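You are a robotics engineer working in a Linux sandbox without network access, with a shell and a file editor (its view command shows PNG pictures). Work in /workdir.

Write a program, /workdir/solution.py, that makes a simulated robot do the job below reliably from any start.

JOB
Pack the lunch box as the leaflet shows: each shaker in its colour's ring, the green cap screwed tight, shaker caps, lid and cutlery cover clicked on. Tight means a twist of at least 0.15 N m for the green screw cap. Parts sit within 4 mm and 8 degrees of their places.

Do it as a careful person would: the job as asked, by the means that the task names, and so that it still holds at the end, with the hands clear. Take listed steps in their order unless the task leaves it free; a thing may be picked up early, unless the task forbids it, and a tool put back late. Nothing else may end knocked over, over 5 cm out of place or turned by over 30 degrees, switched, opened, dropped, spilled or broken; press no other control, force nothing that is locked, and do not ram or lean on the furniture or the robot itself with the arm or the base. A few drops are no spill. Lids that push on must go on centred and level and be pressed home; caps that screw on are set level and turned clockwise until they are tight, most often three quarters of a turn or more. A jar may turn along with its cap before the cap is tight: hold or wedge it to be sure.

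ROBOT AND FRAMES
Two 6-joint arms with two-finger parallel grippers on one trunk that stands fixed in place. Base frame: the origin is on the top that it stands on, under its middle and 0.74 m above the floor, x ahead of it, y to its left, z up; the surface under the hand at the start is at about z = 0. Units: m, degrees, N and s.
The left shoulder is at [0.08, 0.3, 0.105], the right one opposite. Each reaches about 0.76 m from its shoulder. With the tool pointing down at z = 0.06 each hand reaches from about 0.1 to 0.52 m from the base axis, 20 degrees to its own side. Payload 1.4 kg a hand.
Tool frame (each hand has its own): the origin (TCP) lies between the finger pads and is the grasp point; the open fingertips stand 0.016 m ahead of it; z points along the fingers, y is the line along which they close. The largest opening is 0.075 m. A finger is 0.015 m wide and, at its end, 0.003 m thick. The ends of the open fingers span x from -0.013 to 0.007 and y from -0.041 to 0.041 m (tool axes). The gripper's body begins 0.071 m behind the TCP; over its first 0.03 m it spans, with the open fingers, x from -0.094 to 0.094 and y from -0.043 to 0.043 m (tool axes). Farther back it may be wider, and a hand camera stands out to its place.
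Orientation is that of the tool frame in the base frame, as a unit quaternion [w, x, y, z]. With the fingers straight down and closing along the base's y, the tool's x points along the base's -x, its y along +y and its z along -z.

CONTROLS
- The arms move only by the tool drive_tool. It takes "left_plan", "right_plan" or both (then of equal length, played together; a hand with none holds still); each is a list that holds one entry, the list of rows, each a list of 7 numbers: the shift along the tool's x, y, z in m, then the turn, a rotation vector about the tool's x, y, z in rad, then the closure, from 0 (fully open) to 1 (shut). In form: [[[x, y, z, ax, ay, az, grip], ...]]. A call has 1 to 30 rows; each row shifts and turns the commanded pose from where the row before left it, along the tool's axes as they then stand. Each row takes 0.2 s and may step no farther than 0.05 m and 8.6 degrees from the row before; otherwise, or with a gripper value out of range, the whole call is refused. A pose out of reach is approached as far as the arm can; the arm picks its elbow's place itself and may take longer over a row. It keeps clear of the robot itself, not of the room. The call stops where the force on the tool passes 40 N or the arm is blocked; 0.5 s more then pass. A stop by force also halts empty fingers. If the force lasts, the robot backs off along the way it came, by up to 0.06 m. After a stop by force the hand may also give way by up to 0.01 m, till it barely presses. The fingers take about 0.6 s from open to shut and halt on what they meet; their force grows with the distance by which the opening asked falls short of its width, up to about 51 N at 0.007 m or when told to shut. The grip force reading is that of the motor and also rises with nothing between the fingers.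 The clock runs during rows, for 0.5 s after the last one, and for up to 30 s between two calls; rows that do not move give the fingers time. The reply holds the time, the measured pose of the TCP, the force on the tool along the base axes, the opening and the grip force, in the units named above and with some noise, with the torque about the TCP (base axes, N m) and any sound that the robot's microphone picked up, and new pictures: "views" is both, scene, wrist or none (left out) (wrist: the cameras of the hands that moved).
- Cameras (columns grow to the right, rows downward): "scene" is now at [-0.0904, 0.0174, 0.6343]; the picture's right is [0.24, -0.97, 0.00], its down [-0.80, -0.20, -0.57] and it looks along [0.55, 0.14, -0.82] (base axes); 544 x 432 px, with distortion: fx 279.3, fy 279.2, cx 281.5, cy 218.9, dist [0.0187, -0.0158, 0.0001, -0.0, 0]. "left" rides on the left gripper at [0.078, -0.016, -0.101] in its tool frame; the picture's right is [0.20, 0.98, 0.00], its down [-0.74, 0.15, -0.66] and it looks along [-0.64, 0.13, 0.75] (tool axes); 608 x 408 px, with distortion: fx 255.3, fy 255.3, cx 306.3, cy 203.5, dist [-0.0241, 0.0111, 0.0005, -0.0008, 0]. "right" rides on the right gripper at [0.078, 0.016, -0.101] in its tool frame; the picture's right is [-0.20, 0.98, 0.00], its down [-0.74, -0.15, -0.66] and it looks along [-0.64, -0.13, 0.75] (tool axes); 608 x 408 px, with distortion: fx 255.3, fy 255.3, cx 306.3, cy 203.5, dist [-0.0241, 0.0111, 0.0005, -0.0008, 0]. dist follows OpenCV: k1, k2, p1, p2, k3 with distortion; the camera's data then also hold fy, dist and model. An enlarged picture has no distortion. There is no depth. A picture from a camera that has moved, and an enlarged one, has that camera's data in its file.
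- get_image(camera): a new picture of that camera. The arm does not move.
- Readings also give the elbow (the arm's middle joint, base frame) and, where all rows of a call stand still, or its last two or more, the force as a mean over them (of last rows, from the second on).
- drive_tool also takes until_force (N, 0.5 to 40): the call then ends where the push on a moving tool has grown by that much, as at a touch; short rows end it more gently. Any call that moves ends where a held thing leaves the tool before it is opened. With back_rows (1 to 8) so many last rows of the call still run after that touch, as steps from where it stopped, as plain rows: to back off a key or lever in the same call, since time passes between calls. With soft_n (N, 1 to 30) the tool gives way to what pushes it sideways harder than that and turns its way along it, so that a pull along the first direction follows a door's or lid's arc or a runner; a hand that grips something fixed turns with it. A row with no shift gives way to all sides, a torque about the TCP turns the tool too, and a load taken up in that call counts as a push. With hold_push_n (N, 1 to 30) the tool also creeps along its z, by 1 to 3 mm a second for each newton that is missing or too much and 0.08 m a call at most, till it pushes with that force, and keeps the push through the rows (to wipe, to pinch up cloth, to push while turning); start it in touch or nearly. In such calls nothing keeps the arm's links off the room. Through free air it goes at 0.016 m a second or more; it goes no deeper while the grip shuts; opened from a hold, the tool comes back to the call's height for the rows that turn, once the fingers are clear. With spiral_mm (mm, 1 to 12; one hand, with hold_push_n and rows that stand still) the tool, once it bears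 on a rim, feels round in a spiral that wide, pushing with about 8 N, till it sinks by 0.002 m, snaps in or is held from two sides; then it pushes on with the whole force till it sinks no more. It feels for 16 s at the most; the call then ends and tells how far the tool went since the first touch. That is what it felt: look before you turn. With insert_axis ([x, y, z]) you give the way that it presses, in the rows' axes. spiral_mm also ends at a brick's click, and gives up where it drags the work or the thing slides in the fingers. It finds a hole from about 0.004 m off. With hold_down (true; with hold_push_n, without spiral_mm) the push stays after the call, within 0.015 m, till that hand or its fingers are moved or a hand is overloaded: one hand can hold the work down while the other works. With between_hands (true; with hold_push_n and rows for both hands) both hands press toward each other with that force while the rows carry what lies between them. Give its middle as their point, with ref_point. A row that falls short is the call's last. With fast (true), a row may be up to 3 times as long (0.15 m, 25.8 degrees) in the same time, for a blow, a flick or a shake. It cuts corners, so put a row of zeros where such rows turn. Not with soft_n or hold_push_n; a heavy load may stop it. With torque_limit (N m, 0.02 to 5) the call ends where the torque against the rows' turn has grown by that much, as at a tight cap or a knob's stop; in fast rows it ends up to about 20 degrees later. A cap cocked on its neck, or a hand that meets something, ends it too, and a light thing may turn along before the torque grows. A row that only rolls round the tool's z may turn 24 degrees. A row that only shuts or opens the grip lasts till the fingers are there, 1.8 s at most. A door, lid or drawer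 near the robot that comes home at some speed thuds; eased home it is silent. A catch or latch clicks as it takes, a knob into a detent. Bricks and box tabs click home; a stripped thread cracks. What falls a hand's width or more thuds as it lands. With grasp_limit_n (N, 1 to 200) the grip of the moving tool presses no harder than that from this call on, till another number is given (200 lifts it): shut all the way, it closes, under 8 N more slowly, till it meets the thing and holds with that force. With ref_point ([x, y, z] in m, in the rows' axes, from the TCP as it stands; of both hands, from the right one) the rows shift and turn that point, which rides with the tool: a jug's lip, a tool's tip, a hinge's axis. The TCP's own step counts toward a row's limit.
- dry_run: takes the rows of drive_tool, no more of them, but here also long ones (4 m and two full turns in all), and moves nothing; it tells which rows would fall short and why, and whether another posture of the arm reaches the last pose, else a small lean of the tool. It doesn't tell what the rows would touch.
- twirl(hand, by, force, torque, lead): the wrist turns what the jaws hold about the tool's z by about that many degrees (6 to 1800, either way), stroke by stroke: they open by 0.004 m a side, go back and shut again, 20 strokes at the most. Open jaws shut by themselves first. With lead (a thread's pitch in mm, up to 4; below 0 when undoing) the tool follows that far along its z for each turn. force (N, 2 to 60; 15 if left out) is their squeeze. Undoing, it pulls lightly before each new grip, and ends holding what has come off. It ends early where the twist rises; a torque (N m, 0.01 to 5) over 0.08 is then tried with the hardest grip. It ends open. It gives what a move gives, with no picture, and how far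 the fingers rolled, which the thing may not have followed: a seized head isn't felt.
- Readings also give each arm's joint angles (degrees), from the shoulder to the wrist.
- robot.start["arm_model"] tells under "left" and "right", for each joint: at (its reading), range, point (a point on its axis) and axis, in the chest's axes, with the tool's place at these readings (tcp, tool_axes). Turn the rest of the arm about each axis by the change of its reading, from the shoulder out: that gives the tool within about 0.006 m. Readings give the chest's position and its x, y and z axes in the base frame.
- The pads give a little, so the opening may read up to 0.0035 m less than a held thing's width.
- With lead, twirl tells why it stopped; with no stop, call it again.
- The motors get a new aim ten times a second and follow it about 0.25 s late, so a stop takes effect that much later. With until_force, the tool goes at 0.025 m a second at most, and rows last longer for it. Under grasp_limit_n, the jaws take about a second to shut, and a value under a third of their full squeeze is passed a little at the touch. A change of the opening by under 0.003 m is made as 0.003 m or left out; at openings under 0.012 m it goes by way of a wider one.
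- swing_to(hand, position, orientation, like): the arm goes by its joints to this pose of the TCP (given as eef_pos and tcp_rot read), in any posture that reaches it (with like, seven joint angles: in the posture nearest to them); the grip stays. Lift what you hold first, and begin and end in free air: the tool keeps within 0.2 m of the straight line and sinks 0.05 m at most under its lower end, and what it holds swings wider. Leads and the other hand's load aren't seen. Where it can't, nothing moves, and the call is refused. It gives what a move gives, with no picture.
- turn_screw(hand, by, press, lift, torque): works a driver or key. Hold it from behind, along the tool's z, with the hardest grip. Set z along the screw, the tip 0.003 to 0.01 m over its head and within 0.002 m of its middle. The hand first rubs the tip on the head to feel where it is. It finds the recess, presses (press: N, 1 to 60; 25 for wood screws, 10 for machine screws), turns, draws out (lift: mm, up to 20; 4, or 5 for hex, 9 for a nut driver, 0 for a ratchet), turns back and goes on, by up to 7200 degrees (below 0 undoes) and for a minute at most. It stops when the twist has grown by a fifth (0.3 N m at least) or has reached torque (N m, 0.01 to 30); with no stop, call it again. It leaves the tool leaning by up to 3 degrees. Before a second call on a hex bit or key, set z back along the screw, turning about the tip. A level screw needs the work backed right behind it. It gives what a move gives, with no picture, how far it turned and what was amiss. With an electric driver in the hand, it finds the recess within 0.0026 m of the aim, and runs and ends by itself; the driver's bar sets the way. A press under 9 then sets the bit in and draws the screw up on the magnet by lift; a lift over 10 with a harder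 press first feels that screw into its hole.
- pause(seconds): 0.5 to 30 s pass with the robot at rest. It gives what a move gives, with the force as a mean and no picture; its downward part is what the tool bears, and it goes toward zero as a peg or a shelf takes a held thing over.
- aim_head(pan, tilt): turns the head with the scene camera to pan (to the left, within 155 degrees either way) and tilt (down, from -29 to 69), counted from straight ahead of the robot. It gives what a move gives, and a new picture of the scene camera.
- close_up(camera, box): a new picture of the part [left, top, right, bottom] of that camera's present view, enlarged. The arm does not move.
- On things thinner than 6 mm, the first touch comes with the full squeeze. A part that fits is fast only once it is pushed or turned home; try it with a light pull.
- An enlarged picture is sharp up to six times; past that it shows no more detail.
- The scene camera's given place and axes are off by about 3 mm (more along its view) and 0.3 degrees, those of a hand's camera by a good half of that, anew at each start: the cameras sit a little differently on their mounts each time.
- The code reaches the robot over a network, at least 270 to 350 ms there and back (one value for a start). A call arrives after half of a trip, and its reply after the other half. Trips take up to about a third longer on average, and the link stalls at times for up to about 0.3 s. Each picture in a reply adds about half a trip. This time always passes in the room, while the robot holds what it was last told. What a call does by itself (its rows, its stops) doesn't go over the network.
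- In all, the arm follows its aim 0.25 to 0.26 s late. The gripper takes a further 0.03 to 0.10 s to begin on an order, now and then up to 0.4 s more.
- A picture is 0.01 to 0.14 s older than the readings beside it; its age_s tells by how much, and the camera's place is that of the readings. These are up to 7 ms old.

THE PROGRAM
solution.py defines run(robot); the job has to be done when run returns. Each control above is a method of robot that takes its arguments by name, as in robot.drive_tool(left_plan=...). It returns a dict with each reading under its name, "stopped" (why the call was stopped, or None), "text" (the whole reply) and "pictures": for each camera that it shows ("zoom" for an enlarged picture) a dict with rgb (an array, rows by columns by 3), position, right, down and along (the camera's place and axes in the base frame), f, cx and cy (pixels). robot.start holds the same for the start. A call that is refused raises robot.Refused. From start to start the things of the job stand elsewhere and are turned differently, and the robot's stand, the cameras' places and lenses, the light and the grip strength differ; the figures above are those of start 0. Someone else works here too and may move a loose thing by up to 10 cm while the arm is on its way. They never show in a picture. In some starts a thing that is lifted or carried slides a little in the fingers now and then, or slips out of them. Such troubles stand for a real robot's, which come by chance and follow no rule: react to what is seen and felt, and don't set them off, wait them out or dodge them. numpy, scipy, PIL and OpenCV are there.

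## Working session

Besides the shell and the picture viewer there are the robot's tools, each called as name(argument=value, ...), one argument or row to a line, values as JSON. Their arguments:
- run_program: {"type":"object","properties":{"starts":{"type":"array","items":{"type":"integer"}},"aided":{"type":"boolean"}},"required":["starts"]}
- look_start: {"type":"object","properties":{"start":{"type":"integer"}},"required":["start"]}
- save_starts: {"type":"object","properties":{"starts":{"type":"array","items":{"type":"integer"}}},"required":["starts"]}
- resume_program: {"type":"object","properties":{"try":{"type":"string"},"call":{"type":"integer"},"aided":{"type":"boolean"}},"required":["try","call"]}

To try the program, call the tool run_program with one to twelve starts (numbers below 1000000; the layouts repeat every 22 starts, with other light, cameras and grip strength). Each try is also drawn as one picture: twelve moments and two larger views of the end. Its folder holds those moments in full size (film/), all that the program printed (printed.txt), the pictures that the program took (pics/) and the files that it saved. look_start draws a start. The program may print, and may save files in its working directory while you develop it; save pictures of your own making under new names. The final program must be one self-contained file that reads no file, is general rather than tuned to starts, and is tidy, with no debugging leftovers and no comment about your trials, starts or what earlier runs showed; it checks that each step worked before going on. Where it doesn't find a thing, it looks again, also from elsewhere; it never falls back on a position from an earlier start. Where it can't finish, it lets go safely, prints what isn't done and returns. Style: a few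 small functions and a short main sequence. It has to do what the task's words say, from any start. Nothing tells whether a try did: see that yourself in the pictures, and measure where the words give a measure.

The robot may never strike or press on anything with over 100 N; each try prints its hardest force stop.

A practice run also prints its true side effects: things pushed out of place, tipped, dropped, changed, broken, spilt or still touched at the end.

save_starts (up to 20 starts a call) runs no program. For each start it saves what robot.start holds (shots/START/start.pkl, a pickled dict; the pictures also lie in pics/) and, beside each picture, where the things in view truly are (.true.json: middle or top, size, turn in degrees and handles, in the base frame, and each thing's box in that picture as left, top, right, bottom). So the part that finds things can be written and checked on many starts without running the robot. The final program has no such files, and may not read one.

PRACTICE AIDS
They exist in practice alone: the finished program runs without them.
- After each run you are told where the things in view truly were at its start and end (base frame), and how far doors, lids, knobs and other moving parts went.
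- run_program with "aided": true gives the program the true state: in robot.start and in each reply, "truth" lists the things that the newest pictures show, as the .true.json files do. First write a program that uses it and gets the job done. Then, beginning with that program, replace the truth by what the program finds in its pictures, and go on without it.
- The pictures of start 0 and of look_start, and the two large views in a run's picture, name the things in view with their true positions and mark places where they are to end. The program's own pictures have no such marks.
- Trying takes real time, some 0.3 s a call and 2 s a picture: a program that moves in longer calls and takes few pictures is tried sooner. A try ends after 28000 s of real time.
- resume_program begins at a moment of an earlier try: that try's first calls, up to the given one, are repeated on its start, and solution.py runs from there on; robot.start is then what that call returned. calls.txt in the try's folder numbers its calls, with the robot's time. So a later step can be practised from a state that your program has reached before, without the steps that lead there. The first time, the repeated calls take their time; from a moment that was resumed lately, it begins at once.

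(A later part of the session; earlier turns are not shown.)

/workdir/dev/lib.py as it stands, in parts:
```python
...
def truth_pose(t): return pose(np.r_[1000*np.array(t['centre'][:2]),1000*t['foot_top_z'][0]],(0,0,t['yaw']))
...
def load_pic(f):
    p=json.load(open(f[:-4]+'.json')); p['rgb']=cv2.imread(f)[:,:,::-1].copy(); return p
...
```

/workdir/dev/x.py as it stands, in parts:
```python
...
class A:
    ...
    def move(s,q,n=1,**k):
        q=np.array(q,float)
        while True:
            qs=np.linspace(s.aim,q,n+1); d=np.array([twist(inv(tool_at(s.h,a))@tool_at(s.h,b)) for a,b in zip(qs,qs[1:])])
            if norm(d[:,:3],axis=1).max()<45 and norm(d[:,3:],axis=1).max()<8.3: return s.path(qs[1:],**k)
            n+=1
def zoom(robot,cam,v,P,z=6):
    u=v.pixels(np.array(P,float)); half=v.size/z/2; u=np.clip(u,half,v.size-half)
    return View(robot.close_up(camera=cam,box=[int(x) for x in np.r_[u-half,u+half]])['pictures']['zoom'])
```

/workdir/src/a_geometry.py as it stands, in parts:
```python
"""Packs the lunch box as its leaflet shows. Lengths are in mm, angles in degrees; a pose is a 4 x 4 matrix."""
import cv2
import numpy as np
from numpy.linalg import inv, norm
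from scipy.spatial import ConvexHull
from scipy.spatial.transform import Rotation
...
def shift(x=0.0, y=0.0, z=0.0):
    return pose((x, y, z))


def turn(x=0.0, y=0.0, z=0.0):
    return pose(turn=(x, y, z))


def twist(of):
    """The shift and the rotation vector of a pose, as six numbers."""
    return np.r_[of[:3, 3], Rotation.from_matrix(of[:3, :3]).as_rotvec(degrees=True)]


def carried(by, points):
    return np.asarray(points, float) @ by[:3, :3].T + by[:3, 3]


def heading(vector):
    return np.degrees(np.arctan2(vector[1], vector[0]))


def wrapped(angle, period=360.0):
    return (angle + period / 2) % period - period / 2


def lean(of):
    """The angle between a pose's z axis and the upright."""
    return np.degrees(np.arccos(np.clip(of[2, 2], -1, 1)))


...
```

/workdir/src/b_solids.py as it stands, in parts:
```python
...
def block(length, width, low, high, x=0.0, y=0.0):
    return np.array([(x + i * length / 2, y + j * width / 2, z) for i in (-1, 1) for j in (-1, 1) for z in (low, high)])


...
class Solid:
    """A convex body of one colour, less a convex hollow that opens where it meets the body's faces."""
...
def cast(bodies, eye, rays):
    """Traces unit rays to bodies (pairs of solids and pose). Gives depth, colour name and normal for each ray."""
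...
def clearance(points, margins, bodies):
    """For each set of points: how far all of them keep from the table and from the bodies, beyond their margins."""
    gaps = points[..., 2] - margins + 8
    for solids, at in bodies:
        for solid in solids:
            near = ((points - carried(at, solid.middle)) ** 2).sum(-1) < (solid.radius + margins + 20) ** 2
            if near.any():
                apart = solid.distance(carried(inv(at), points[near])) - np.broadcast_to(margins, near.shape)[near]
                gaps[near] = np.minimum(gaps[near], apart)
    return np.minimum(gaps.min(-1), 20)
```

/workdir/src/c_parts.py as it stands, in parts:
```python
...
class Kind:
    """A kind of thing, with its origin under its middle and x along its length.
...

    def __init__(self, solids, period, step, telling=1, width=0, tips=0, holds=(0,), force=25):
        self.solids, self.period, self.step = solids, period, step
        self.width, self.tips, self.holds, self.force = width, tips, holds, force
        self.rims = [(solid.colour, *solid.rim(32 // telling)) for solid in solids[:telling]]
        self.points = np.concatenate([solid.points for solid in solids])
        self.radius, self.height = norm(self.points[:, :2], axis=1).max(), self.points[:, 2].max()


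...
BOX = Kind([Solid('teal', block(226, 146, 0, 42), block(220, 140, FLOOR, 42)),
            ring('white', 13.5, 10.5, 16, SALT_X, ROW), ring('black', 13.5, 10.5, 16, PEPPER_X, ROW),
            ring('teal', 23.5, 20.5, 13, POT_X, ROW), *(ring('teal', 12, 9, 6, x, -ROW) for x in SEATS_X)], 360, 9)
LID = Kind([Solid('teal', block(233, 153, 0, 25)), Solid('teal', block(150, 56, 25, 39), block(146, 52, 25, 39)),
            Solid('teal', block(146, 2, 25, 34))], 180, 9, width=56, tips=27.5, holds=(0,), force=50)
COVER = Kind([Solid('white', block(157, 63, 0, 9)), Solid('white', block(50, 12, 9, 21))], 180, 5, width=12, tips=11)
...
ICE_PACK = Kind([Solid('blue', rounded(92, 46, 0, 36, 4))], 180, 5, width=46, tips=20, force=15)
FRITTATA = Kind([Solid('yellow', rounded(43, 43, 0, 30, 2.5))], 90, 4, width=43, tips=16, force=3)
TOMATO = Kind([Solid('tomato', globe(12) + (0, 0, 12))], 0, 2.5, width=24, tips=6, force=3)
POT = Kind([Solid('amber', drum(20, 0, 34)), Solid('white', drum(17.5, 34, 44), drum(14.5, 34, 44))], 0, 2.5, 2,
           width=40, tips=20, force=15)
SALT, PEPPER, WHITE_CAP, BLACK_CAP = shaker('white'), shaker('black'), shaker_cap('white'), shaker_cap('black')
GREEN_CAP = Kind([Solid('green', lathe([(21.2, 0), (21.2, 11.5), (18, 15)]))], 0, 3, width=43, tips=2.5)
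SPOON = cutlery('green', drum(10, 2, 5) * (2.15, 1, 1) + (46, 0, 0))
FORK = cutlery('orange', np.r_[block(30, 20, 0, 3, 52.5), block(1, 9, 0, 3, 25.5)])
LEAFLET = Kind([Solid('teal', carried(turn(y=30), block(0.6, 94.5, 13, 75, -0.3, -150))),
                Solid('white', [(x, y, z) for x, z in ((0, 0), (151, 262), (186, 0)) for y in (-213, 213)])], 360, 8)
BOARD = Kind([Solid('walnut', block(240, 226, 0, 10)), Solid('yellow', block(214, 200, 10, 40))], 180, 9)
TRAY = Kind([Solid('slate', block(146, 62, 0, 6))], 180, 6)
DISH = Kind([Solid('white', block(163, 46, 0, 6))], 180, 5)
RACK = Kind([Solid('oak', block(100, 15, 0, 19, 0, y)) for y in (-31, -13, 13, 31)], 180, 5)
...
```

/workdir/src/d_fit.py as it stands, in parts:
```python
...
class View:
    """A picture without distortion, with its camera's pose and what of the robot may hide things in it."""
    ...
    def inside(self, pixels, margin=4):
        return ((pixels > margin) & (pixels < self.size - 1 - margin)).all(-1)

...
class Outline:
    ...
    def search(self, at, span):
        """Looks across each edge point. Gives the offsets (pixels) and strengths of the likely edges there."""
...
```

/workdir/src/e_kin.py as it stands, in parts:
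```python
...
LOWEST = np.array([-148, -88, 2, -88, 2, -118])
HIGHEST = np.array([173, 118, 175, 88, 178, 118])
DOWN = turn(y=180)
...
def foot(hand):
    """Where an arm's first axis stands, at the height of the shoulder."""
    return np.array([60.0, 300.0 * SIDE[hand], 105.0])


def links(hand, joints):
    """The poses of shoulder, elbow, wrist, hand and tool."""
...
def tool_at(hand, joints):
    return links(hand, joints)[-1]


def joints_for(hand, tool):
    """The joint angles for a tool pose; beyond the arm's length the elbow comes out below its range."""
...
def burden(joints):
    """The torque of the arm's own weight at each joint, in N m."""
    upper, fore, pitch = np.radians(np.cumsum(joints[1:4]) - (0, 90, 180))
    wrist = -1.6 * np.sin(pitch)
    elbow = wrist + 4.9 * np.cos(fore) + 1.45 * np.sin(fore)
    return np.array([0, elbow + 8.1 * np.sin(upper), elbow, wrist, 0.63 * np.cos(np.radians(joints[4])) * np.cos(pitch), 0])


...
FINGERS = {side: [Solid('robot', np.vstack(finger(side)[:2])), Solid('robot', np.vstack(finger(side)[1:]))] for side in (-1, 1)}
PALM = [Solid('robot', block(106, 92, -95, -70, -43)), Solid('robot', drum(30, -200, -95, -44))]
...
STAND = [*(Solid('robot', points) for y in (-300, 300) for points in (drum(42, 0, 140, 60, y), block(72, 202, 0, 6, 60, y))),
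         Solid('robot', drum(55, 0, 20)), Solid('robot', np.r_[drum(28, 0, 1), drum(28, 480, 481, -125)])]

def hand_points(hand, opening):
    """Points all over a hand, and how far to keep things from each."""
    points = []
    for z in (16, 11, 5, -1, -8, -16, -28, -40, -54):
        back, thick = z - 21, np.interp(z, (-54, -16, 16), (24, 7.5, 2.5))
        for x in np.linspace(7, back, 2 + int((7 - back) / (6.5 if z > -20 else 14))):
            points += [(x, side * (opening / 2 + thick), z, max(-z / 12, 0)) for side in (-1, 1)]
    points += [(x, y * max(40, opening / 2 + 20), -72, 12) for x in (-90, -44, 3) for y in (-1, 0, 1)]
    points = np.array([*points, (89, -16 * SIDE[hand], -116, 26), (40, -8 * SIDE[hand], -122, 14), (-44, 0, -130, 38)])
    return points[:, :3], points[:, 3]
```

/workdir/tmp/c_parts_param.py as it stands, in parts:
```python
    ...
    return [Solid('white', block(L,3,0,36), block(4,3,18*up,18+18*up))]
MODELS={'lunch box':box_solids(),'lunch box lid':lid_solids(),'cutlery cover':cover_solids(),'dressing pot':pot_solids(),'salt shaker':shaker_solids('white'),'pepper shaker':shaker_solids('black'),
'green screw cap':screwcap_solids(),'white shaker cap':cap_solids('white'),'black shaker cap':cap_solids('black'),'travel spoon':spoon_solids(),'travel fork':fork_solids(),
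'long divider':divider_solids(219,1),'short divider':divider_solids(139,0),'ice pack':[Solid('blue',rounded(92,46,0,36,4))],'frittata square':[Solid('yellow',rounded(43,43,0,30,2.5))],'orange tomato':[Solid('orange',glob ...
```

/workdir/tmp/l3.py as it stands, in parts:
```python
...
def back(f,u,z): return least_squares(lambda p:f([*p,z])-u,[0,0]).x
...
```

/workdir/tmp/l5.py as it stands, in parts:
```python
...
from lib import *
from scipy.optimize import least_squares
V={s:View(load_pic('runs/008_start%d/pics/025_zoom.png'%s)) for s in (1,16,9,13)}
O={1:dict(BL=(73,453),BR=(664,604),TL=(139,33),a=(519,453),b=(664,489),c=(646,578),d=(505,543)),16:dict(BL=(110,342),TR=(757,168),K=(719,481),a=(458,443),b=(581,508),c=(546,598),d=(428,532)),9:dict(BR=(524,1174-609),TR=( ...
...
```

```bash
cd /workdir; cat > src/g_arm.py <<'E'
# ---------------------------------------------------------------- arms

LAG = np.array([0.4, 0.85, 0.8, 0.75, 0.6, 0.52])
STIFFNESS = np.radians([80, 80, 80, 10, 10, 10])
WIDEST = 75.0
# An arm's errors: shift of its foot, offsets of its joints, give of its big and small joints, pose of its camera.
USUAL_ERRORS = np.r_[np.zeros(9), 0.07, 0.5, np.zeros(6)]
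ERROR_SPREAD = np.r_[8, 8, 8, 1, 1, 1, 2.5, 2.5, 2.5, 0.04, 0.2, 1.2, 1.2, 1.2, 0.2, 0.2, 0.2]


class Trouble(Exception):
    """A step did not work."""


def joint_errors(errors, joints):
    return errors[3:9] + np.repeat(errors[9:11], 3) * burden(joints)


def true_tool(hand, errors, joints):
    return pose(errors[:3]) @ tool_at(hand, joints + joint_errors(errors, joints))


class Arm:
    """One arm. `joints` are as read, `goal` is where they were last sent, and `pose` is where the tool truly is."""

    def __init__(self, robot, hand):
        self.robot, self.hand = robot, hand
        self.errors, self.lag, self.bias = USUAL_ERRORS.copy(), LAG.copy(), np.zeros(6)
        self.aim, self.sense, self.closure, self.squeeze = None, np.zeros(6), 0.0, 200
        self.read(robot.start)
        self.goal = self.joints
        self.mount = inv(tool_at(hand, self.joints)) @ View(robot.start['pictures'][hand]).pose

    def read(self, reply):
        rotation = Rotation.from_quat(np.roll(reply[self.hand + '_tcp_rot'], -1)).as_rotvec(degrees=True)
        self.joints = joints_for(self.hand, pose(1000 * np.array(reply[self.hand + '_eef_pos']), rotation))
        self.opening = 1000 * reply[self.hand + '_opening']
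        self.stopped = reply.get('stopped')

    @property
    def pose(self):
        return self.tool(self.joints)

    def tool(self, joints):
        return true_tool(self.hand, self.errors, joints)

    def camera(self, joints, errors):
        return true_tool(self.hand, errors, joints) @ self.mount @ pose(errors[11:14], errors[14:])

    def solve(self, tool):
        """The joint readings at which the tool truly has this pose."""
        joints = joints_for(self.hand, pose(-self.errors[:3]) @ tool)
        return joints - joint_errors(self.errors, joints - self.errors[3:9])

    def hand_bodies(self, tool):
        return [(PALM, tool)] + [(FINGERS[side], tool @ shift(y=side * self.opening / 2)) for side in (-1, 1)]

    def bodies(self):
        limbs = links(self.hand, self.joints + joint_errors(self.errors, self.joints))
        return self.hand_bodies(self.pose) + [(solids, pose(self.errors[:3]) @ at) for solids, at in zip(LIMBS, limbs)]

    def regain(self):
        """Makes the commanded pose known again, as it isn't at first or after a stop."""
        for rise in (0, 8, 20):
            aim = np.clip(joints_for(self.hand, shift(z=rise) @ tool_at(self.hand, self.joints)), LOWEST, HIGHEST)
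            tool = tool_at(self.hand, aim)
            orientation = np.roll(Rotation.from_matrix(tool[:3, :3]).as_quat(), 1)
            try:
                self.read(self.robot.swing_to(hand=self.hand, position=list(tool[:3, 3] / 1000), orientation=list(orientation)))
            except self.robot.Refused:
                continue
            self.aim, self.goal, self.sense = aim, aim, np.zeros(6)
            return
        self.aim, self.goal, self.sense = self.joints, self.joints, np.zeros(6)

    def _rows(self, aim):
        """The fewest rows that take the command to these joint angles."""
        aim = np.clip(aim, LOWEST - 1.5, HIGHEST + 1.5)
        count = int(abs(aim - self.aim).max() / 12) + 1
        while True:
            tools = [tool_at(self.hand, joints) for joints in np.linspace(self.aim, aim, count + 1)]
            steps = np.array([twist(inv(before) @ after) for before, after in zip(tools, tools[1:])])
            if norm(steps[:, :3], axis=1).max() < 45 and norm(steps[:, 3:], axis=1).max() < 8.4:
                self.aim = aim
                return [[*step[:3] / 1000, *np.radians(step[3:]), self.closure] for step in steps]
            count += 1

    def command(self, aims):
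        """Sends the command through these joint angles."""
        rows = [row for aim in aims for row in self._rows(aim)]
        for first in range(0, len(rows), 30):
            self.read(self.robot.drive_tool(**{self.hand + '_plan': [rows[first:first + 30]]}, grasp_limit_n=self.squeeze))
            if self.stopped:
                why = self.stopped
                self.regain()
                raise Trouble(f'the {self.hand} arm was stopped: {why}')

    def follow(self, path):
        """Takes the joints along a path. The command leads each joint by what its friction holds it back."""
        if self.aim is None:
            self.regain()
        aims = []
        for joints in path:
            moved = joints - self.goal
            self.sense, self.goal = np.where(abs(moved) > 0.03, np.sign(moved), self.sense), joints
            aims.append(joints + self.sense * self.lag + self.bias)
        self.command(aims)

    def land(self, tool, within=np.inf, path=()):
        """Brings the tool to a pose, always from the same side, and again while it is off sideways."""
        joints = self.solve(tool)
        sense = np.where([0, 1, 1, 1, 0, 0], np.sign(self.solve(shift(z=-10) @ tool) - joints), 1)
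        self.bias = np.zeros(6)
        for _ in range(6):
            self.follow([*path, *(joints - sense * back for back in (1.5, 1.5, 0.9, 0.5, 0.2, 0))])
            short, path = np.clip(joints - self.joints, -0.6, 0.6), ()
            if norm((self.pose - tool)[:2, 3]) < within:
                break
            self.bias += 0.5 * short

    def line(self, start, end, step):
        """The joint angles along a straight line between two poses of the tool."""
        way = twist(inv(start) @ end)
        shares = np.linspace(0, 1, int(max(norm(way[:3]), 1.5 * norm(way[3:])) / step) + 2)[1:]
        return [self.solve(start @ pose(share * way[:3], share * way[3:])) for share in shares]

    def slide(self, tool, step=8):
        self.follow(self.line(self.tool(self.goal), tool, step))

    def grip(self, opening, force=200):
        self.closure, self.squeeze = float(np.clip(1 - opening / WIDEST, 0, 1)), force
        self.command([self.aim] * 2)

    def look(self, at=None):
        """A picture from the hand's camera: all of it, or the part that shows some points."""
        if at is None:
            view = View(self.robot.get_image(camera=self.hand)['pictures'][self.hand])
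        else:
            view = View(self.robot.close_up(camera=self.hand, box=at)['pictures']['zoom'])
        view.joints = joints_for(self.hand, view.pose @ inv(self.mount))
        view.pose = self.camera(view.joints, self.errors)
        view.screens = self.hand_bodies(self.tool(view.joints))
        return view
E
cat > src/h_scene.py <<'E'
# ---------------------------------------------------------------- the scene

class Part:
    """A thing in the room. It rides on its carrier, a part or an arm, if it has one."""

    def __init__(self, name, kind, carrier=None, offset=None):
        self.name, self.kind, self.carrier, self.offset = name, kind, carrier, offset

    @property
    def known(self):
        return self.offset is not None and (not isinstance(self.carrier, Part) or self.carrier.known)

    @property
    def pose(self):
        return self.offset if self.carrier is None else self.carrier.pose @ self.offset

    @property
    def body(self):
        return self.kind.solids, self.pose

    def put(self, at, carrier=None):
        self.carrier, self.offset = carrier, at if carrier is None else inv(carrier.pose) @ at

    def covers(self, point):
        local = carried(inv(self.pose), point)
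        return any((solid.planes[0] @ np.r_[local, 1]).max() < 4 for solid in self.kind.solids)


class Scene:
    """The robot and what it knows of the things round it."""

    def __init__(self, robot):
        self.robot = robot
        self.arms = [Arm(robot, hand) for hand in SIDE]
        self.parts = {name: Part(name, kind) for name, kind in THINGS.items()}

    def __getitem__(self, name):
        return self.parts[name]

    def bodies(self, *but):
        return [part.body for part in self.parts.values() if part.known and part not in but]


def pick_out(scene, part, views, around=(250, 0), radius=1000):
    """Where some pictures show a part lying, apart from look-alikes that are known; None if they don't."""
    colour = part.kind.solids[0].colour
    rivals = [other for other in scene.parts.values() if other is not part and other.known and other.kind.solids[0].colour == colour]
    for merit, at in search(views, part.kind, 0, np.array(around), radius, min(len(rivals), 2) + 1):
        if merit > part.kind.merit and not any(rival.covers(at[:3, 3] + (0, 0, 6)) for rival in rivals):
            return at


def head_views(scene, pans):
    """Enlarged pictures of the table from the head, turned to these pans."""
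    views = []
    for pan in pans:
        whole = View(scene.robot.aim_head(pan=pan, tilt=58)['pictures']['scene'])
        for down in (-0.24, 0.24):
            box = np.tile(whole.centre, 2) + whole.focal[0] * np.array([-0.35, down - 0.28, 0.35, down + 0.28])
            views.append(View(scene.robot.close_up(camera='scene', box=[int(edge) for edge in box])['pictures']['zoom']))
    return views


def survey(scene, parts):
    """Looks the table over for these parts."""
    views = head_views(scene, (70, 42, 14, -14, -42, -70))
    screens = [body for arm in scene.arms for body in arm.bodies()]
    for part in parts:
        for view in views:
            view.screens = screens + ([scene['leaflet'].body] if part.name != 'leaflet' and scene['leaflet'].known else [])
        part.offset, part.carrier = pick_out(scene, part, views), None
E
python3 - <<'E'
import re
s=open('/workdir/src/c_parts.py').read()
s=s.replace("def __init__(self, solids, period, step, telling=1, width=0, tips=0, holds=(0,), force=25):\n        self.solids, self.period, self.step = solids, period, step","def __init__(self, solids, period, step, telling=1, merit=0.45, width=0, tips=0, holds=(0,), force=25):\n        self.solids, self.period, self.step, self.merit = solids, period, step, merit")
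s=s.replace("""BOARD = Kind([Solid('walnut', block(240, 226, 0, 10)), Solid('yellow', block(214, 200, 10, 40))], 180, 9)""","""BOARD = Kind([Solid('walnut', block(240, 226, 0, 10)), Solid('yellow', block(214, 200, 10, 40))], 180, 9, merit=0.2)""")
s+="""RACKED = Kind([Solid('white', block(219, 3, 6, 42, 0, 22)), Solid('white', block(139, 3, 6, 42, 0, -22)), *RACK.solids], 360, 5, 2)

THINGS = {'leaflet': LEAFLET, 'box': BOX, 'lid': LID, 'cover': COVER, 'rack': RACKED, 'board': BOARD, 'tray': TRAY, 'dish': DISH,
          'ice pack': ICE_PACK, 'frittata 1': FRITTATA, 'frittata 2': FRITTATA, 'tomato 1': TOMATO, 'tomato 2': TOMATO,
          'tomato 3': TOMATO, 'pot': POT, 'salt shaker': SALT, 'pepper shaker': PEPPER, 'green cap': GREEN_CAP,
          'white cap': WHITE_CAP, 'black cap': BLACK_CAP, 'spoon': SPOON, 'fork': FORK}
"""
open('/workdir/src/c_parts.py','w').write(s)
E
cat > tmp/s2.py <<'E'
import sys; sys.path.insert(0,'/workdir/dev')
from lib import *
def tiles(st): return [View(load_pic(f)) for f in sorted(glob.glob('runs/008_start%d/pics/*zoom.png'%st))[:-1]]
for st in map(int,sys.argv[1:]):
    V=tiles(st); tr=json.load(open('runs/008_start%d/truth.json'%st))
    L=[truth_pose(t) for t in tr if t['name']=='long divider'][0]@shift(0,-22,-6)
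    F=search(V,LEAFLET,0,np.array([250,150]),900,1)
    for v in V: v.screens=[(LEAFLET.solids,F[0][1])]
    t0=time.time();F=search(V,RACKED,0,np.array([250,150]),900,2)
    print(st,'%.1f'%(time.time()-t0),[(round(m,2),twist(inv(L)@at)[[0,1,5]].round(0)) for m,at in F[:3]])
E
python3 tmp/s2.py 1 2 3 5 6 7 9 12 13 14 16 18
```

```text
1 2.5 [(np.float64(0.68), array([-3.,  0., -0.])), (np.float64(0.51), array([  37.,    0., -180.])), (np.float64(0.42), array([-37.,   1.,  -0.]))]
2 1.7 [(np.float64(0.81), array([-2.,  5.,  0.])), (np.float64(0.54), array([ -42.,    4., -180.])), (np.float64(0.51), array([ 38.,   4., 180.]))]
3 1.9 [(np.float64(0.71), array([ -0., -10.,   1.])), (np.float64(0.49), array([ -39.,  -11., -179.])), (np.float64(0.38), array([  62.,   -9., -180.]))]
5 2.3 [(np.float64(0.78), array([-2., -5., -0.])), (np.float64(0.56), array([ 38.,  -5., 180.])), (np.float64(0.51), array([-42.,  -5., 180.]))]
6 1.6 [(np.float64(0.77), array([-1., -7.,  0.])), (np.float64(0.51), array([ -42.,   -7., -180.])), (np.float64(0.36), array([38., 47., -9.]))]
7 2.0 [(np.float64(0.78), array([-2.,  3., -0.])), (np.float64(0.52), array([ -42.,    3., -180.])), (np.float64(0.45), array([ 38.,   3., 180.]))]
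9 2.0 [(np.float64(0.72), array([-3.,  2.,  0.])), (np.float64(0.49), array([-44.,   2., 180.])), (np.float64(0.46), array([  37.,    2., -180.]))]
12 1.8 [(np.float64(0.7), array([1., 4., 0.])), (np.float64(0.31), array([ 106.,  118., -171.])), (np.float64(0.29), array([ 65.,   1., 175.]))]
13 1.8 [(np.float64(0.74), array([2., 7., 0.])), (np.float64(0.46), array([  47.,    4., -178.])), (np.float64(0.41), array([18., 47.,  1.]))]
14 1.6 [(np.float64(0.76), array([-0., -6.,  0.])), (np.float64(0.54), array([ -41.,   -5., -179.])), (np.float64(0.5), array([  38.,   -4., -179.]))]
16 2.0 [(np.float64(0.76), array([-1.,  8., -0.])), (np.float64(0.52), array([  28.,    8., -180.])), (np.float64(0.31), array([111., 113., 176.]))]
18 1.7 [(np.float64(0.82), array([-4.,  5., -1.])), (np.float64(0.54), array([  38.,    6., -180.])), (np.float64(0.5), array([-45.,   5., 179.]))]
```

```bash
cd /workdir; cat > src/i_route.py <<'E'
# ---------------------------------------------------------------- ways for the arms

TUCKED = np.array([-75, -15, 75, 75, 90, 0.0])
PARKED = np.array([-145, 50, 30, 80, 90, 0.0])


def held_by(scene, arm):
    return next((part for part in scene.parts.values() if part.carrier is arm), None)


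def other_arm(scene, arm):
    return scene.arms[1 - scene.arms.index(arm)]


def slack(joints):
    """How far joint angles are from the ends of their ranges."""
    return np.minimum(joints - LOWEST, HIGHEST - joints).min(-1)


def room(scene, tools, points, margins, *but):
    """For each of some poses: how far points that ride with it keep from everything but the parts named."""
    tools = np.array(tools)
    placed = points @ tools[:, :3, :3].transpose(0, 2, 1) + tools[:, None, :3, 3]
    return clearance(placed, margins, scene.bodies(*but) + [(STAND, np.eye(4))])


def leeway(scene, arm, path):
    """How much more room than it needs the hand and its load have along a path of joint angles."""
    points, margins = hand_points(arm.hand, arm.opening)
    held = held_by(scene, arm)
    if held:
        points, margins = np.r_[points, carried(held.offset, held.kind.hem)], np.r_[margins, np.zeros(len(held.kind.hem))]
    legs = [np.linspace(start, end, int(abs(end - start).max() / 3) + 2) for start, end in zip(path, path[1:])]
    tools = np.array([arm.tool(joints) for joints in np.concatenate(legs)])
    gaps = room(scene, tools, points, margins, held)
    gone = np.r_[0, norm(np.diff(tools[:, :3, 3], axis=0), axis=1).cumsum()]
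    needed = np.minimum(np.minimum(gaps[0] + 0.1 * gone, gaps[-1] + 0.1 * (gone[-1] - gone)), 18) - 2
    return (gaps - needed).min()


def raised(arm, joints, height, radius):
    """A posture like this one, with the tool at least so high and at most so far out."""
    tool = arm.tool(joints)
    out = tool[:2, 3] - foot(arm.hand)[:2]
    inward = out * min(radius / norm(out) - 1, 0)
    return np.clip(arm.solve(shift(*inward, max(height - tool[2, 3], 0)) @ tool), LOWEST + 2, HIGHEST - 2)


def route(scene, arm, joints):
    """A clear path to a posture, without its end."""
    ends, tried = (arm.goal, joints), []
    for height in (0, 110, 140, 180, 230):
        for radius in (np.inf, 330):
            first, last = ([raised(arm, end, height, out) for out in (np.inf, radius)] for end in ends)
            vias = first + last[::-1]
            tried.append((leeway(scene, arm, [ends[0], *vias, ends[1]]), vias))
            if tried[-1][0] >= 0:
                return vias
    spare, vias = max(tried, key=lambda item: item[0])
    if spare < -10:
        raise Trouble(f'there is no clear way for the {arm.hand} arm')
    return vias


def stow(scene, arm, posture=TUCKED):
    """Takes an arm out of the way."""
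    if abs(arm.goal - posture).max() > 5:
        near = TUCKED if abs(arm.goal - PARKED).max() < 5 else np.r_[arm.goal[0], TUCKED[1:]]
        near[0] = max(arm.goal[0], -130)
        far = np.r_[max(posture[0], -130), TUCKED[1:]]
        arm.follow([*route(scene, arm, near), near, far, posture])


def travel(scene, arm, tool, within=np.inf):
    """Takes an arm's tool to a pose in free air."""
    stow(scene, other_arm(scene, arm))
    if arm.goal[0] < PARKED[0] + 5:
        stow(scene, arm)
    joints = arm.solve(tool)
    if slack(joints) < -1:
        raise Trouble(f'the {arm.hand} arm cannot reach that far')
    arm.land(tool, within, route(scene, arm, joints) if abs(joints - arm.goal).max() > 3 else ())
E
cat > src/j_calibrate.py <<'E'
# ---------------------------------------------------------------- calibrating the arms

def in_sight(view, part, within=420):
    """Whether a view shows a part's middle from near by."""
    way = part.pose[:3, 3] + (0, 0, part.kind.height / 2) - view.eye
    hidden = cast(view.screens, view.eye, way[None] / norm(way))[0][0] < norm(way)
    return norm(way) < within and view.inside(view.pixels(view.eye + way), 15) and not hidden


def viewpoints(scene, arm, landmarks, count):
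    """Some tool poses, as unlike as can be, that are well clear of everything and have many landmarks in sight."""
    chance = np.random.default_rng(0)
    places = np.array([part.pose[:3, 3] for part in landmarks])
    points, margins = hand_points(arm.hand, WIDEST)
    found = []
    for joints in chance.uniform((-70, 0, 15, 45, 65, -100), (110, 70, 125, 85, 115, 100), (2500, 6)):
        tool = arm.tool(joints)
        local = carried(inv(tool @ arm.mount), places)
        seen = (abs(local[:, :2]) < local[:, 2:] * (1.0, 0.65)).all(1) & (norm(local, axis=1) < 380)
        if 95 < tool[2, 3] < 170 and lean(tool @ DOWN) < 40 and tool[0, 3] > 100 and seen.sum() > 1:
            found.append((seen.sum(), joints, tool))
    gaps = room(scene, [tool for _, _, tool in found], points, margins + 20)
    found = [item for item, gap in zip(found, gaps) if gap > 19]
    chosen = [max(found, key=lambda item: item[0])]
    while len(chosen) < count:
        chosen.append(max(found, key=lambda item: min(item[0], 5) * min(norm((item[1] - other[1]) / (2, 1, 1.5, 1.5, 1, 3)) for other in chosen)))
    return [tool for _, _, tool in sorted(chosen, key=lambda item: item[1][0])]


def marks(view, part, at):
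    """The points of a part that a fit has pinned down in a view, and their pixels."""
    points = part.kind.solids[0].points if part.kind.radius > 100 else part.kind.solids[0].middle[None]
    pixels = view.pixels(carried(at, points))
    return [(view, part, point, pixel) for point, pixel in zip(points, pixels) if view.inside(pixel)]


def adjust(arm, sightings):
    """Finds the arm's errors and the landmarks' places that best explain the sightings. Gives the typical miss."""
    views, parts = (list(dict.fromkeys(item[k] for item in sightings)) for k in (0, 1))
    of_view, of_part = ([among.index(item[k]) for item in sightings] for k, among in enumerate((views, parts)))
    points = np.array([part.pose[:3, :3] @ point for _, part, point, _ in sightings])
    places = np.array([part.pose[:3, 3] for part in parts])
    slopes = np.array([(pixel - view.centre) / view.focal for view, _, _, pixel in sightings])
    spread = np.r_[ERROR_SPREAD, np.ravel([(part.doubt, part.doubt, 3 if part.kind.soft else 0.2, 2) for part in parts])]

    @lru_cache
    def cameras(errors):
        return inv([arm.camera(view.joints, np.array(errors)) for view in views])[of_view]

    def misses(scaled):
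        errors, moves = np.split(scaled * spread, [len(ERROR_SPREAD)])
        moves = moves.reshape(-1, 4)
        turned = Rotation.from_euler('z', moves[of_part, 3], degrees=True).apply(points)
        placed = np.c_[turned + (places + moves[:, :3])[of_part], np.ones(len(points))]
        local = np.einsum('nij,nj->ni', cameras(tuple(USUAL_ERRORS + errors)), placed)
        return np.r_[(local[:, :2] / local[:, 2:3] - slopes).ravel() / 0.0025, scaled]

    scaled = np.zeros(len(spread))
    for tolerance in (12, 2):
        scaled = least_squares(misses, scaled, loss='cauchy', f_scale=tolerance, max_nfev=15).x
    errors, moves = np.split(scaled * spread, [len(ERROR_SPREAD)])
    arm.errors = USUAL_ERRORS + errors
    for view in views:
        arm.place(view)
    return {part: shift(*move[:3]) @ part.pose @ turn(z=move[3]) for part, move in zip(parts, moves.reshape(-1, 4))}, np.median(abs(misses(scaled)[:2 * len(points)]))


def calibrate(scene, arm):
    """Looks at the things from many sides, and finds the errors of the arm that make all the pictures agree."""
    landmarks = [part for part in scene.parts.values() if part.known and part.kind.landmark]
    views = []
    for tool in viewpoints(scene, arm, landmarks, 10):
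        travel(scene, arm, tool)
        views.append(arm.look())
    pairs = [(view, part) for view in views for part in landmarks if in_sight(view, part)]
    found = [(view, part, pick_out(scene, part, [view], part.pose[:2, 3], 45)) for view, part in pairs]
    poses, miss = adjust(arm, [mark for view, part, at in found if at is not None for mark in marks(view, part, part.like(at))])
    for span in (6, 2.5):
        sightings = []
        for view, part in pairs:
            loose = (span, span, span, 1, 1, 1) if part.kind.radius > 100 else (span, span, 1, 0, 0, 2)
            fit = Fit([view], part.kind.solids, poses.get(part, part.pose), loose, span, scene.bodies(part), most=250)
            if fit.score > 0.55:
                sightings += marks(view, part, fit.pose)
        poses, miss = adjust(arm, sightings)
        print(arm.hand, len(sightings), round(miss, 2), arm.errors.round(2))
    for part, at in poses.items():
        part.put(at)
        part.doubt = 1.5
E
python3 - <<'E'
def sub(f,a,b):
    s=open(f).read(); assert a in s,(f,a); open(f,'w').write(s.replace(a,b))
d='/workdir/src/'
sub(d+'a_geometry.py','import cv2\n','from functools import lru_cache\n\nimport cv2\n')
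sub(d+'a_geometry.py','from scipy.spatial import ConvexHull','from scipy.optimize import least_squares\nfrom scipy.spatial import ConvexHull')
sub(d+'b_solids.py','''    gaps = points[..., 2] - margins + 8
    for solids, at in bodies:
        for solid in solids:
            near = ((points - carried(at, solid.middle)) ** 2).sum(-1) < (solid.radius + margins + 20) ** 2
''','''    gaps = points[..., 2] - margins + 8
    low, high = (points - margins[:, None]).min((0, 1)) - 20, (points + margins[:, None]).max((0, 1)) + 20
    for solids, at in bodies:
        for solid in solids:
            corners = carried(at, solid.points)
            if (corners.min(0) > high).any() or (corners.max(0) < low).any():
                continue
            near = ((points - carried(at, solid.middle)) ** 2).sum(-1) < (solid.radius + margins + 20) ** 2
''')
sub(d+'c_parts.py',"""        self.radius, self.height =""","""        self.hem = np.concatenate([np.c_[places, spans[:, k]] for _, places, _, spans in self.rims for k in (0, 1)])
        self.soft, self.landmark = force < 5, width > 0 or period == 360 and step == 9
        self.radius, self.height =""")
sub(d+'e_kin.py',"(-44, 0, -130, 38)])","(-44, 0, -130, 38),\n                       (-44, 0, -185, 45), (-44, 0, -240, 50)])")
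sub(d+'g_arm.py','''        view.pose = self.camera(view.joints, self.errors)
        view.screens = self.hand_bodies(self.tool(view.joints))
        return view
''','''        view.opening = self.opening
        return self.place(view)

    def place(self, view):
        """Gives a view of this arm its true pose, and the hand as a screen."""
        view.pose = self.camera(view.joints, self.errors)
        view.screens = hand_bodies(self.tool(view.joints), view.opening)
        return view
''')
sub(d+'g_arm.py','''    def hand_bodies(self, tool):
        return [(PALM, tool)] + [(FINGERS[side], tool @ shift(y=side * self.opening / 2)) for side in (-1, 1)]

''','')
sub(d+'g_arm.py','self.hand_bodies(self.pose) +','hand_bodies(self.pose, self.opening) +')
sub(d+'e_kin.py','def hand_points(','''def hand_bodies(tool, opening):
    return [(PALM, tool)] + [(FINGERS[side], tool @ shift(y=side * opening / 2)) for side in (-1, 1)]


def hand_points(''')
sub(d+'h_scene.py','''self.offset = name, kind, carrier, offset
''','''self.offset = name, kind, carrier, offset
        self.doubt = 7.0
''')
sub(d+'h_scene.py','''    def covers(self, point):''','''    def like(self, at):
        """Of the poses that look the same as this one, the one nearest to the part's present heading."""
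        off = heading(at[:, 0]) - heading(self.pose[:, 0])
        return at @ turn(z=(wrapped(off, self.kind.period) if self.kind.period else 0) - off)

    def covers(self, point):''')
sub(d+'i_route.py','''        near = TUCKED if abs(arm.goal - PARKED).max() < 5 else np.r_[arm.goal[0], TUCKED[1:]]
        near[0] = max(arm.goal[0], -130)
        far = np.r_[max(posture[0], -130), TUCKED[1:]]
''','''        near, far = (np.r_[max(joints[0], -130), TUCKED[1:]] for joints in (arm.goal, posture))
''')
E
cat > dev/harness.py <<'E'
"""Development wrapper: logs calls, saves fit overlays, pickles the scene at checkpoints."""
import sys,traceback,types
sys.path.insert(0,'/workdir/dev')
import lib
from lib import *
G=lib.__dict__
LOG=open('log.txt','w',buffering=1)
def log(*a): print(*a,file=LOG)
class Rec:
    def __init__(s,robot): s.r=robot; s.Refused=robot.Refused; s.start=robot.start; s.n=0; s.truth={}; s.log=[]; s.t=0; s.see(robot.start)
    def see(s,r):
        seen={}
        for t in r.get('truth') or []: seen.setdefault(t['name'],[]).append(t)
        s.truth.update(seen); s.fresh=seen
    def __getattr__(s,n):
        if n.startswith('__'): raise AttributeError(n)
        def f(**k):
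            s.n+=1
            r=getattr(s.r,n)(**k); s.see(r); s.last=r; s.t=r.get('time',s.t)
            s.log.append((s.n,n,{a:b for a,b in k.items()},{a:b for a,b in r.items() if a not in('pictures',)}))
            if r.get('stopped'): log('#%d STOP'%s.n,r['stopped'])
            t=r.get('text','')
            for l in t.split('\n'):
                if 'sound' in l.lower() or 'short' in l.lower() and 'divider' not in l.lower(): log('#%d'%s.n,l[:200])
            return r
        return f
TRUE={'box':'lunch box','lid':'lunch box lid','cover':'cutlery cover','frittata':'frittata square','tomato':'orange tomato','pot':'dressing pot','green cap':'green screw cap','white cap':'white shaker cap','black cap':'black shaker cap','spoon':'travel spoon','fork':'travel fork'}
def true_of(R,part):
    n=part.name.rstrip(' 123'); T=[truth_pose(t) for t in R.truth.get(TRUE.get(n,n),[])]
    return min(T,key=lambda t:norm(t[:3,3]-part.pose[:3,3])) if T and part.known else None
def err(R,part,at=None):
    t=true_of(R,part); at=part.pose if at is None else at
    if t is None: return None
    return np.r_[at[:3,3]-t[:3,3],wrapped(heading(at[:,0])-heading(t[:,0]),part.kind.period) if part.kind.period else 0].round(1)
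def save(scene,name):
    ix={id(a):a.hand for a in scene.arms}; ix.update({id(p):p.name for p in scene.parts.values()})
    d=dict(n=scene.robot.n,arms=[{k:v for k,v in a.__dict__.items() if k!='robot'} for a in scene.arms],
      parts={n:dict({k:v for k,v in p.__dict__.items() if k not in('kind','carrier')},carrier=ix.get(id(p.carrier))) for n,p in scene.parts.items()})
    pickle.dump(d,open('ck_%s.pkl'%name.replace(' ','_'),'wb')); log('== checkpoint',name,'call',scene.robot.n,'t',scene.robot.t,'cpu %.0f'%time.process_time())
def load(R,f):
    d=pickle.load(open(f,'rb')); scene=Scene.__new__(Scene); scene.robot=R; scene.arms=[]
    for a in d['arms']:
        arm=Arm.__new__(Arm); arm.__dict__.update(a); arm.robot=R; scene.arms.append(arm)
    scene.parts={n:Part(n,G['THINGS'][n]) for n in d['parts']}
    ix={a.hand:a for a in scene.arms}; ix.update(scene.parts)
    for n,p in d['parts'].items(): scene.parts[n].__dict__.update(p,carrier=ix.get(p['carrier']))
    if R is not None: R.n=d['n']
    return scene
def main(fn):
    def run(robot):
        R=Rec(robot); G['print']=log
        try: fn(R)
        except Exception: traceback.print_exc(file=LOG); print(traceback.format_exc()[-600:])
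        pickle.dump(R.log,open('log.pkl','wb')); print('calls',R.n,'t',R.t,'cpu %.0f'%time.process_time())
    return run
E
cat > solution.py <<'E'
import sys; sys.path.insert(0,'/workdir/dev')
from harness import *
@main
def run(R):
    scene=Scene(R)
    for arm in scene.arms: stow(scene,arm,PARKED)
    survey(scene,scene.parts.values())
    for p in scene.parts.values(): log(p.name,p.known and err(R,p))
    save(scene,'survey')
    for arm in scene.arms: calibrate(scene,arm)
    for p in scene.parts.values(): log(p.name,p.doubt,p.known and err(R,p))
    save(scene,'calibrated')
E
cat > tmp/t1.py <<'E'
import sys; sys.path.insert(0,'/workdir/dev')
from lib import *
class Fake:
    def __init__(s,st): s.start=pickle.load(open('shots/%d/start.pkl'%st,'rb'))
def tiles(st): return [View(load_pic(f)) for f in sorted(glob.glob('runs/008_start%d/pics/*zoom.png'%st))[:-1]]
import lib
for st in map(int,sys.argv[1:]):
    scene=Scene(Fake(st)); lib.head_views=lambda s,p:tiles(st)
    for a in scene.arms: a.joints=PARKED
    t=time.time(); survey(scene,scene.parts.values()); print(st,time.time()-t,[p.name for p in scene.parts.values() if not p.known])
    pickle.dump({n:p.offset for n,p in scene.parts.items()},open('tmp/layout%d.pkl'%st,'wb'))
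    for a in scene.arms:
        t=time.time(); V=viewpoints(scene,a,[p for p in scene.parts.values() if p.known and p.kind.landmark],10); print(time.time()-t)
        a.goal=TUCKED
        for v in V:
            t=time.time(); q=a.solve(v); r=route(scene,a,q); a.goal=q; print(q.round(),v[:3,3].round(),round(time.time()-t,2),np.round([a.tool(x)[2,3] for x in r]))
E
python3 tmp/t1.py 1
```

```text
1 11.595857381820679 []
0.675255298614502
[ -6.   2. 111.  61.  67. 100.] [375. 230. 115.] 0.01 [329. 329. 115. 115.]
[ 26.  14.  92.  83.  77. -91.] [331. 174. 105.] 0.02 [115. 115. 105. 105.]
[30. 30. 66. 83. 92. 96.] [398.  65. 124.] 0.02 [105. 105. 124. 124.]
[36. 23. 69. 80. 79. -4.] [331.  66. 155.] 0.01 [124. 124. 155. 155.]
[ 38.  44.  39.  80.  70. -86.] [451. -21. 135.] 0.01 [155. 155. 135. 135.]
[49. 37. 61. 59. 67. 97.] [ 323. -156.  139.] 0.02 [135. 135. 139. 139.]
[ 54.   4. 104.  48.  66.  15.] [196. -19. 124.] 0.01 [139. 139. 124. 124.]
[ 54.   9.  99.  71. 101. -26.] [262. 106. 110.] 0.01 [124. 124. 111. 111.]
[ 57.  47.  47.  71. 110. -50.] [403. -63. 103.] 0.01 [111. 111. 103. 103.]
[ 76.  12.  94.  64. 108.  93.] [155. -57. 107.] 0.02 [103. 103. 107. 107.]
0.6674282550811768
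[ -6.   2. 111.  61.  67. 100.] [ 375. -230.  115.] 0.01 [329. 329. 115. 115.]
[ 26.  14.  92.  83.  77. -91.] [ 331. -174.  105.] 0.02 [115. 115. 105. 105.]
[30. 30. 66. 83. 92. 96.] [398. -65. 124.] 0.02 [105. 105. 124. 124.]
[36. 23. 69. 80. 79. -4.] [331. -66. 155.] 0.01 [124. 124. 155. 155.]
[ 38.  44.  39.  80.  70. -86.] [451.  21. 135.] 0.01 [155. 155. 135. 135.]
[49. 37. 61. 59. 67. 97.] [323. 156. 139.] 0.02 [135. 135. 139. 139.]
[ 53.  35.  65.  80. 110. -57.] [372. -32. 112.] 0.02 [139. 139. 112. 112.]
[ 54.   4. 104.  48.  66.  15.] [196.  19. 124.] 0.01 [112. 112. 124. 124.]
[ 65.   2. 107.  73. 105. -11.] [ 203. -114.  110.] 0.01 [124. 124. 110. 110.]
[ 76.  12.  94.  64. 108.  93.] [155.  57. 107.] 0.01 [110. 110. 107. 107.]
```

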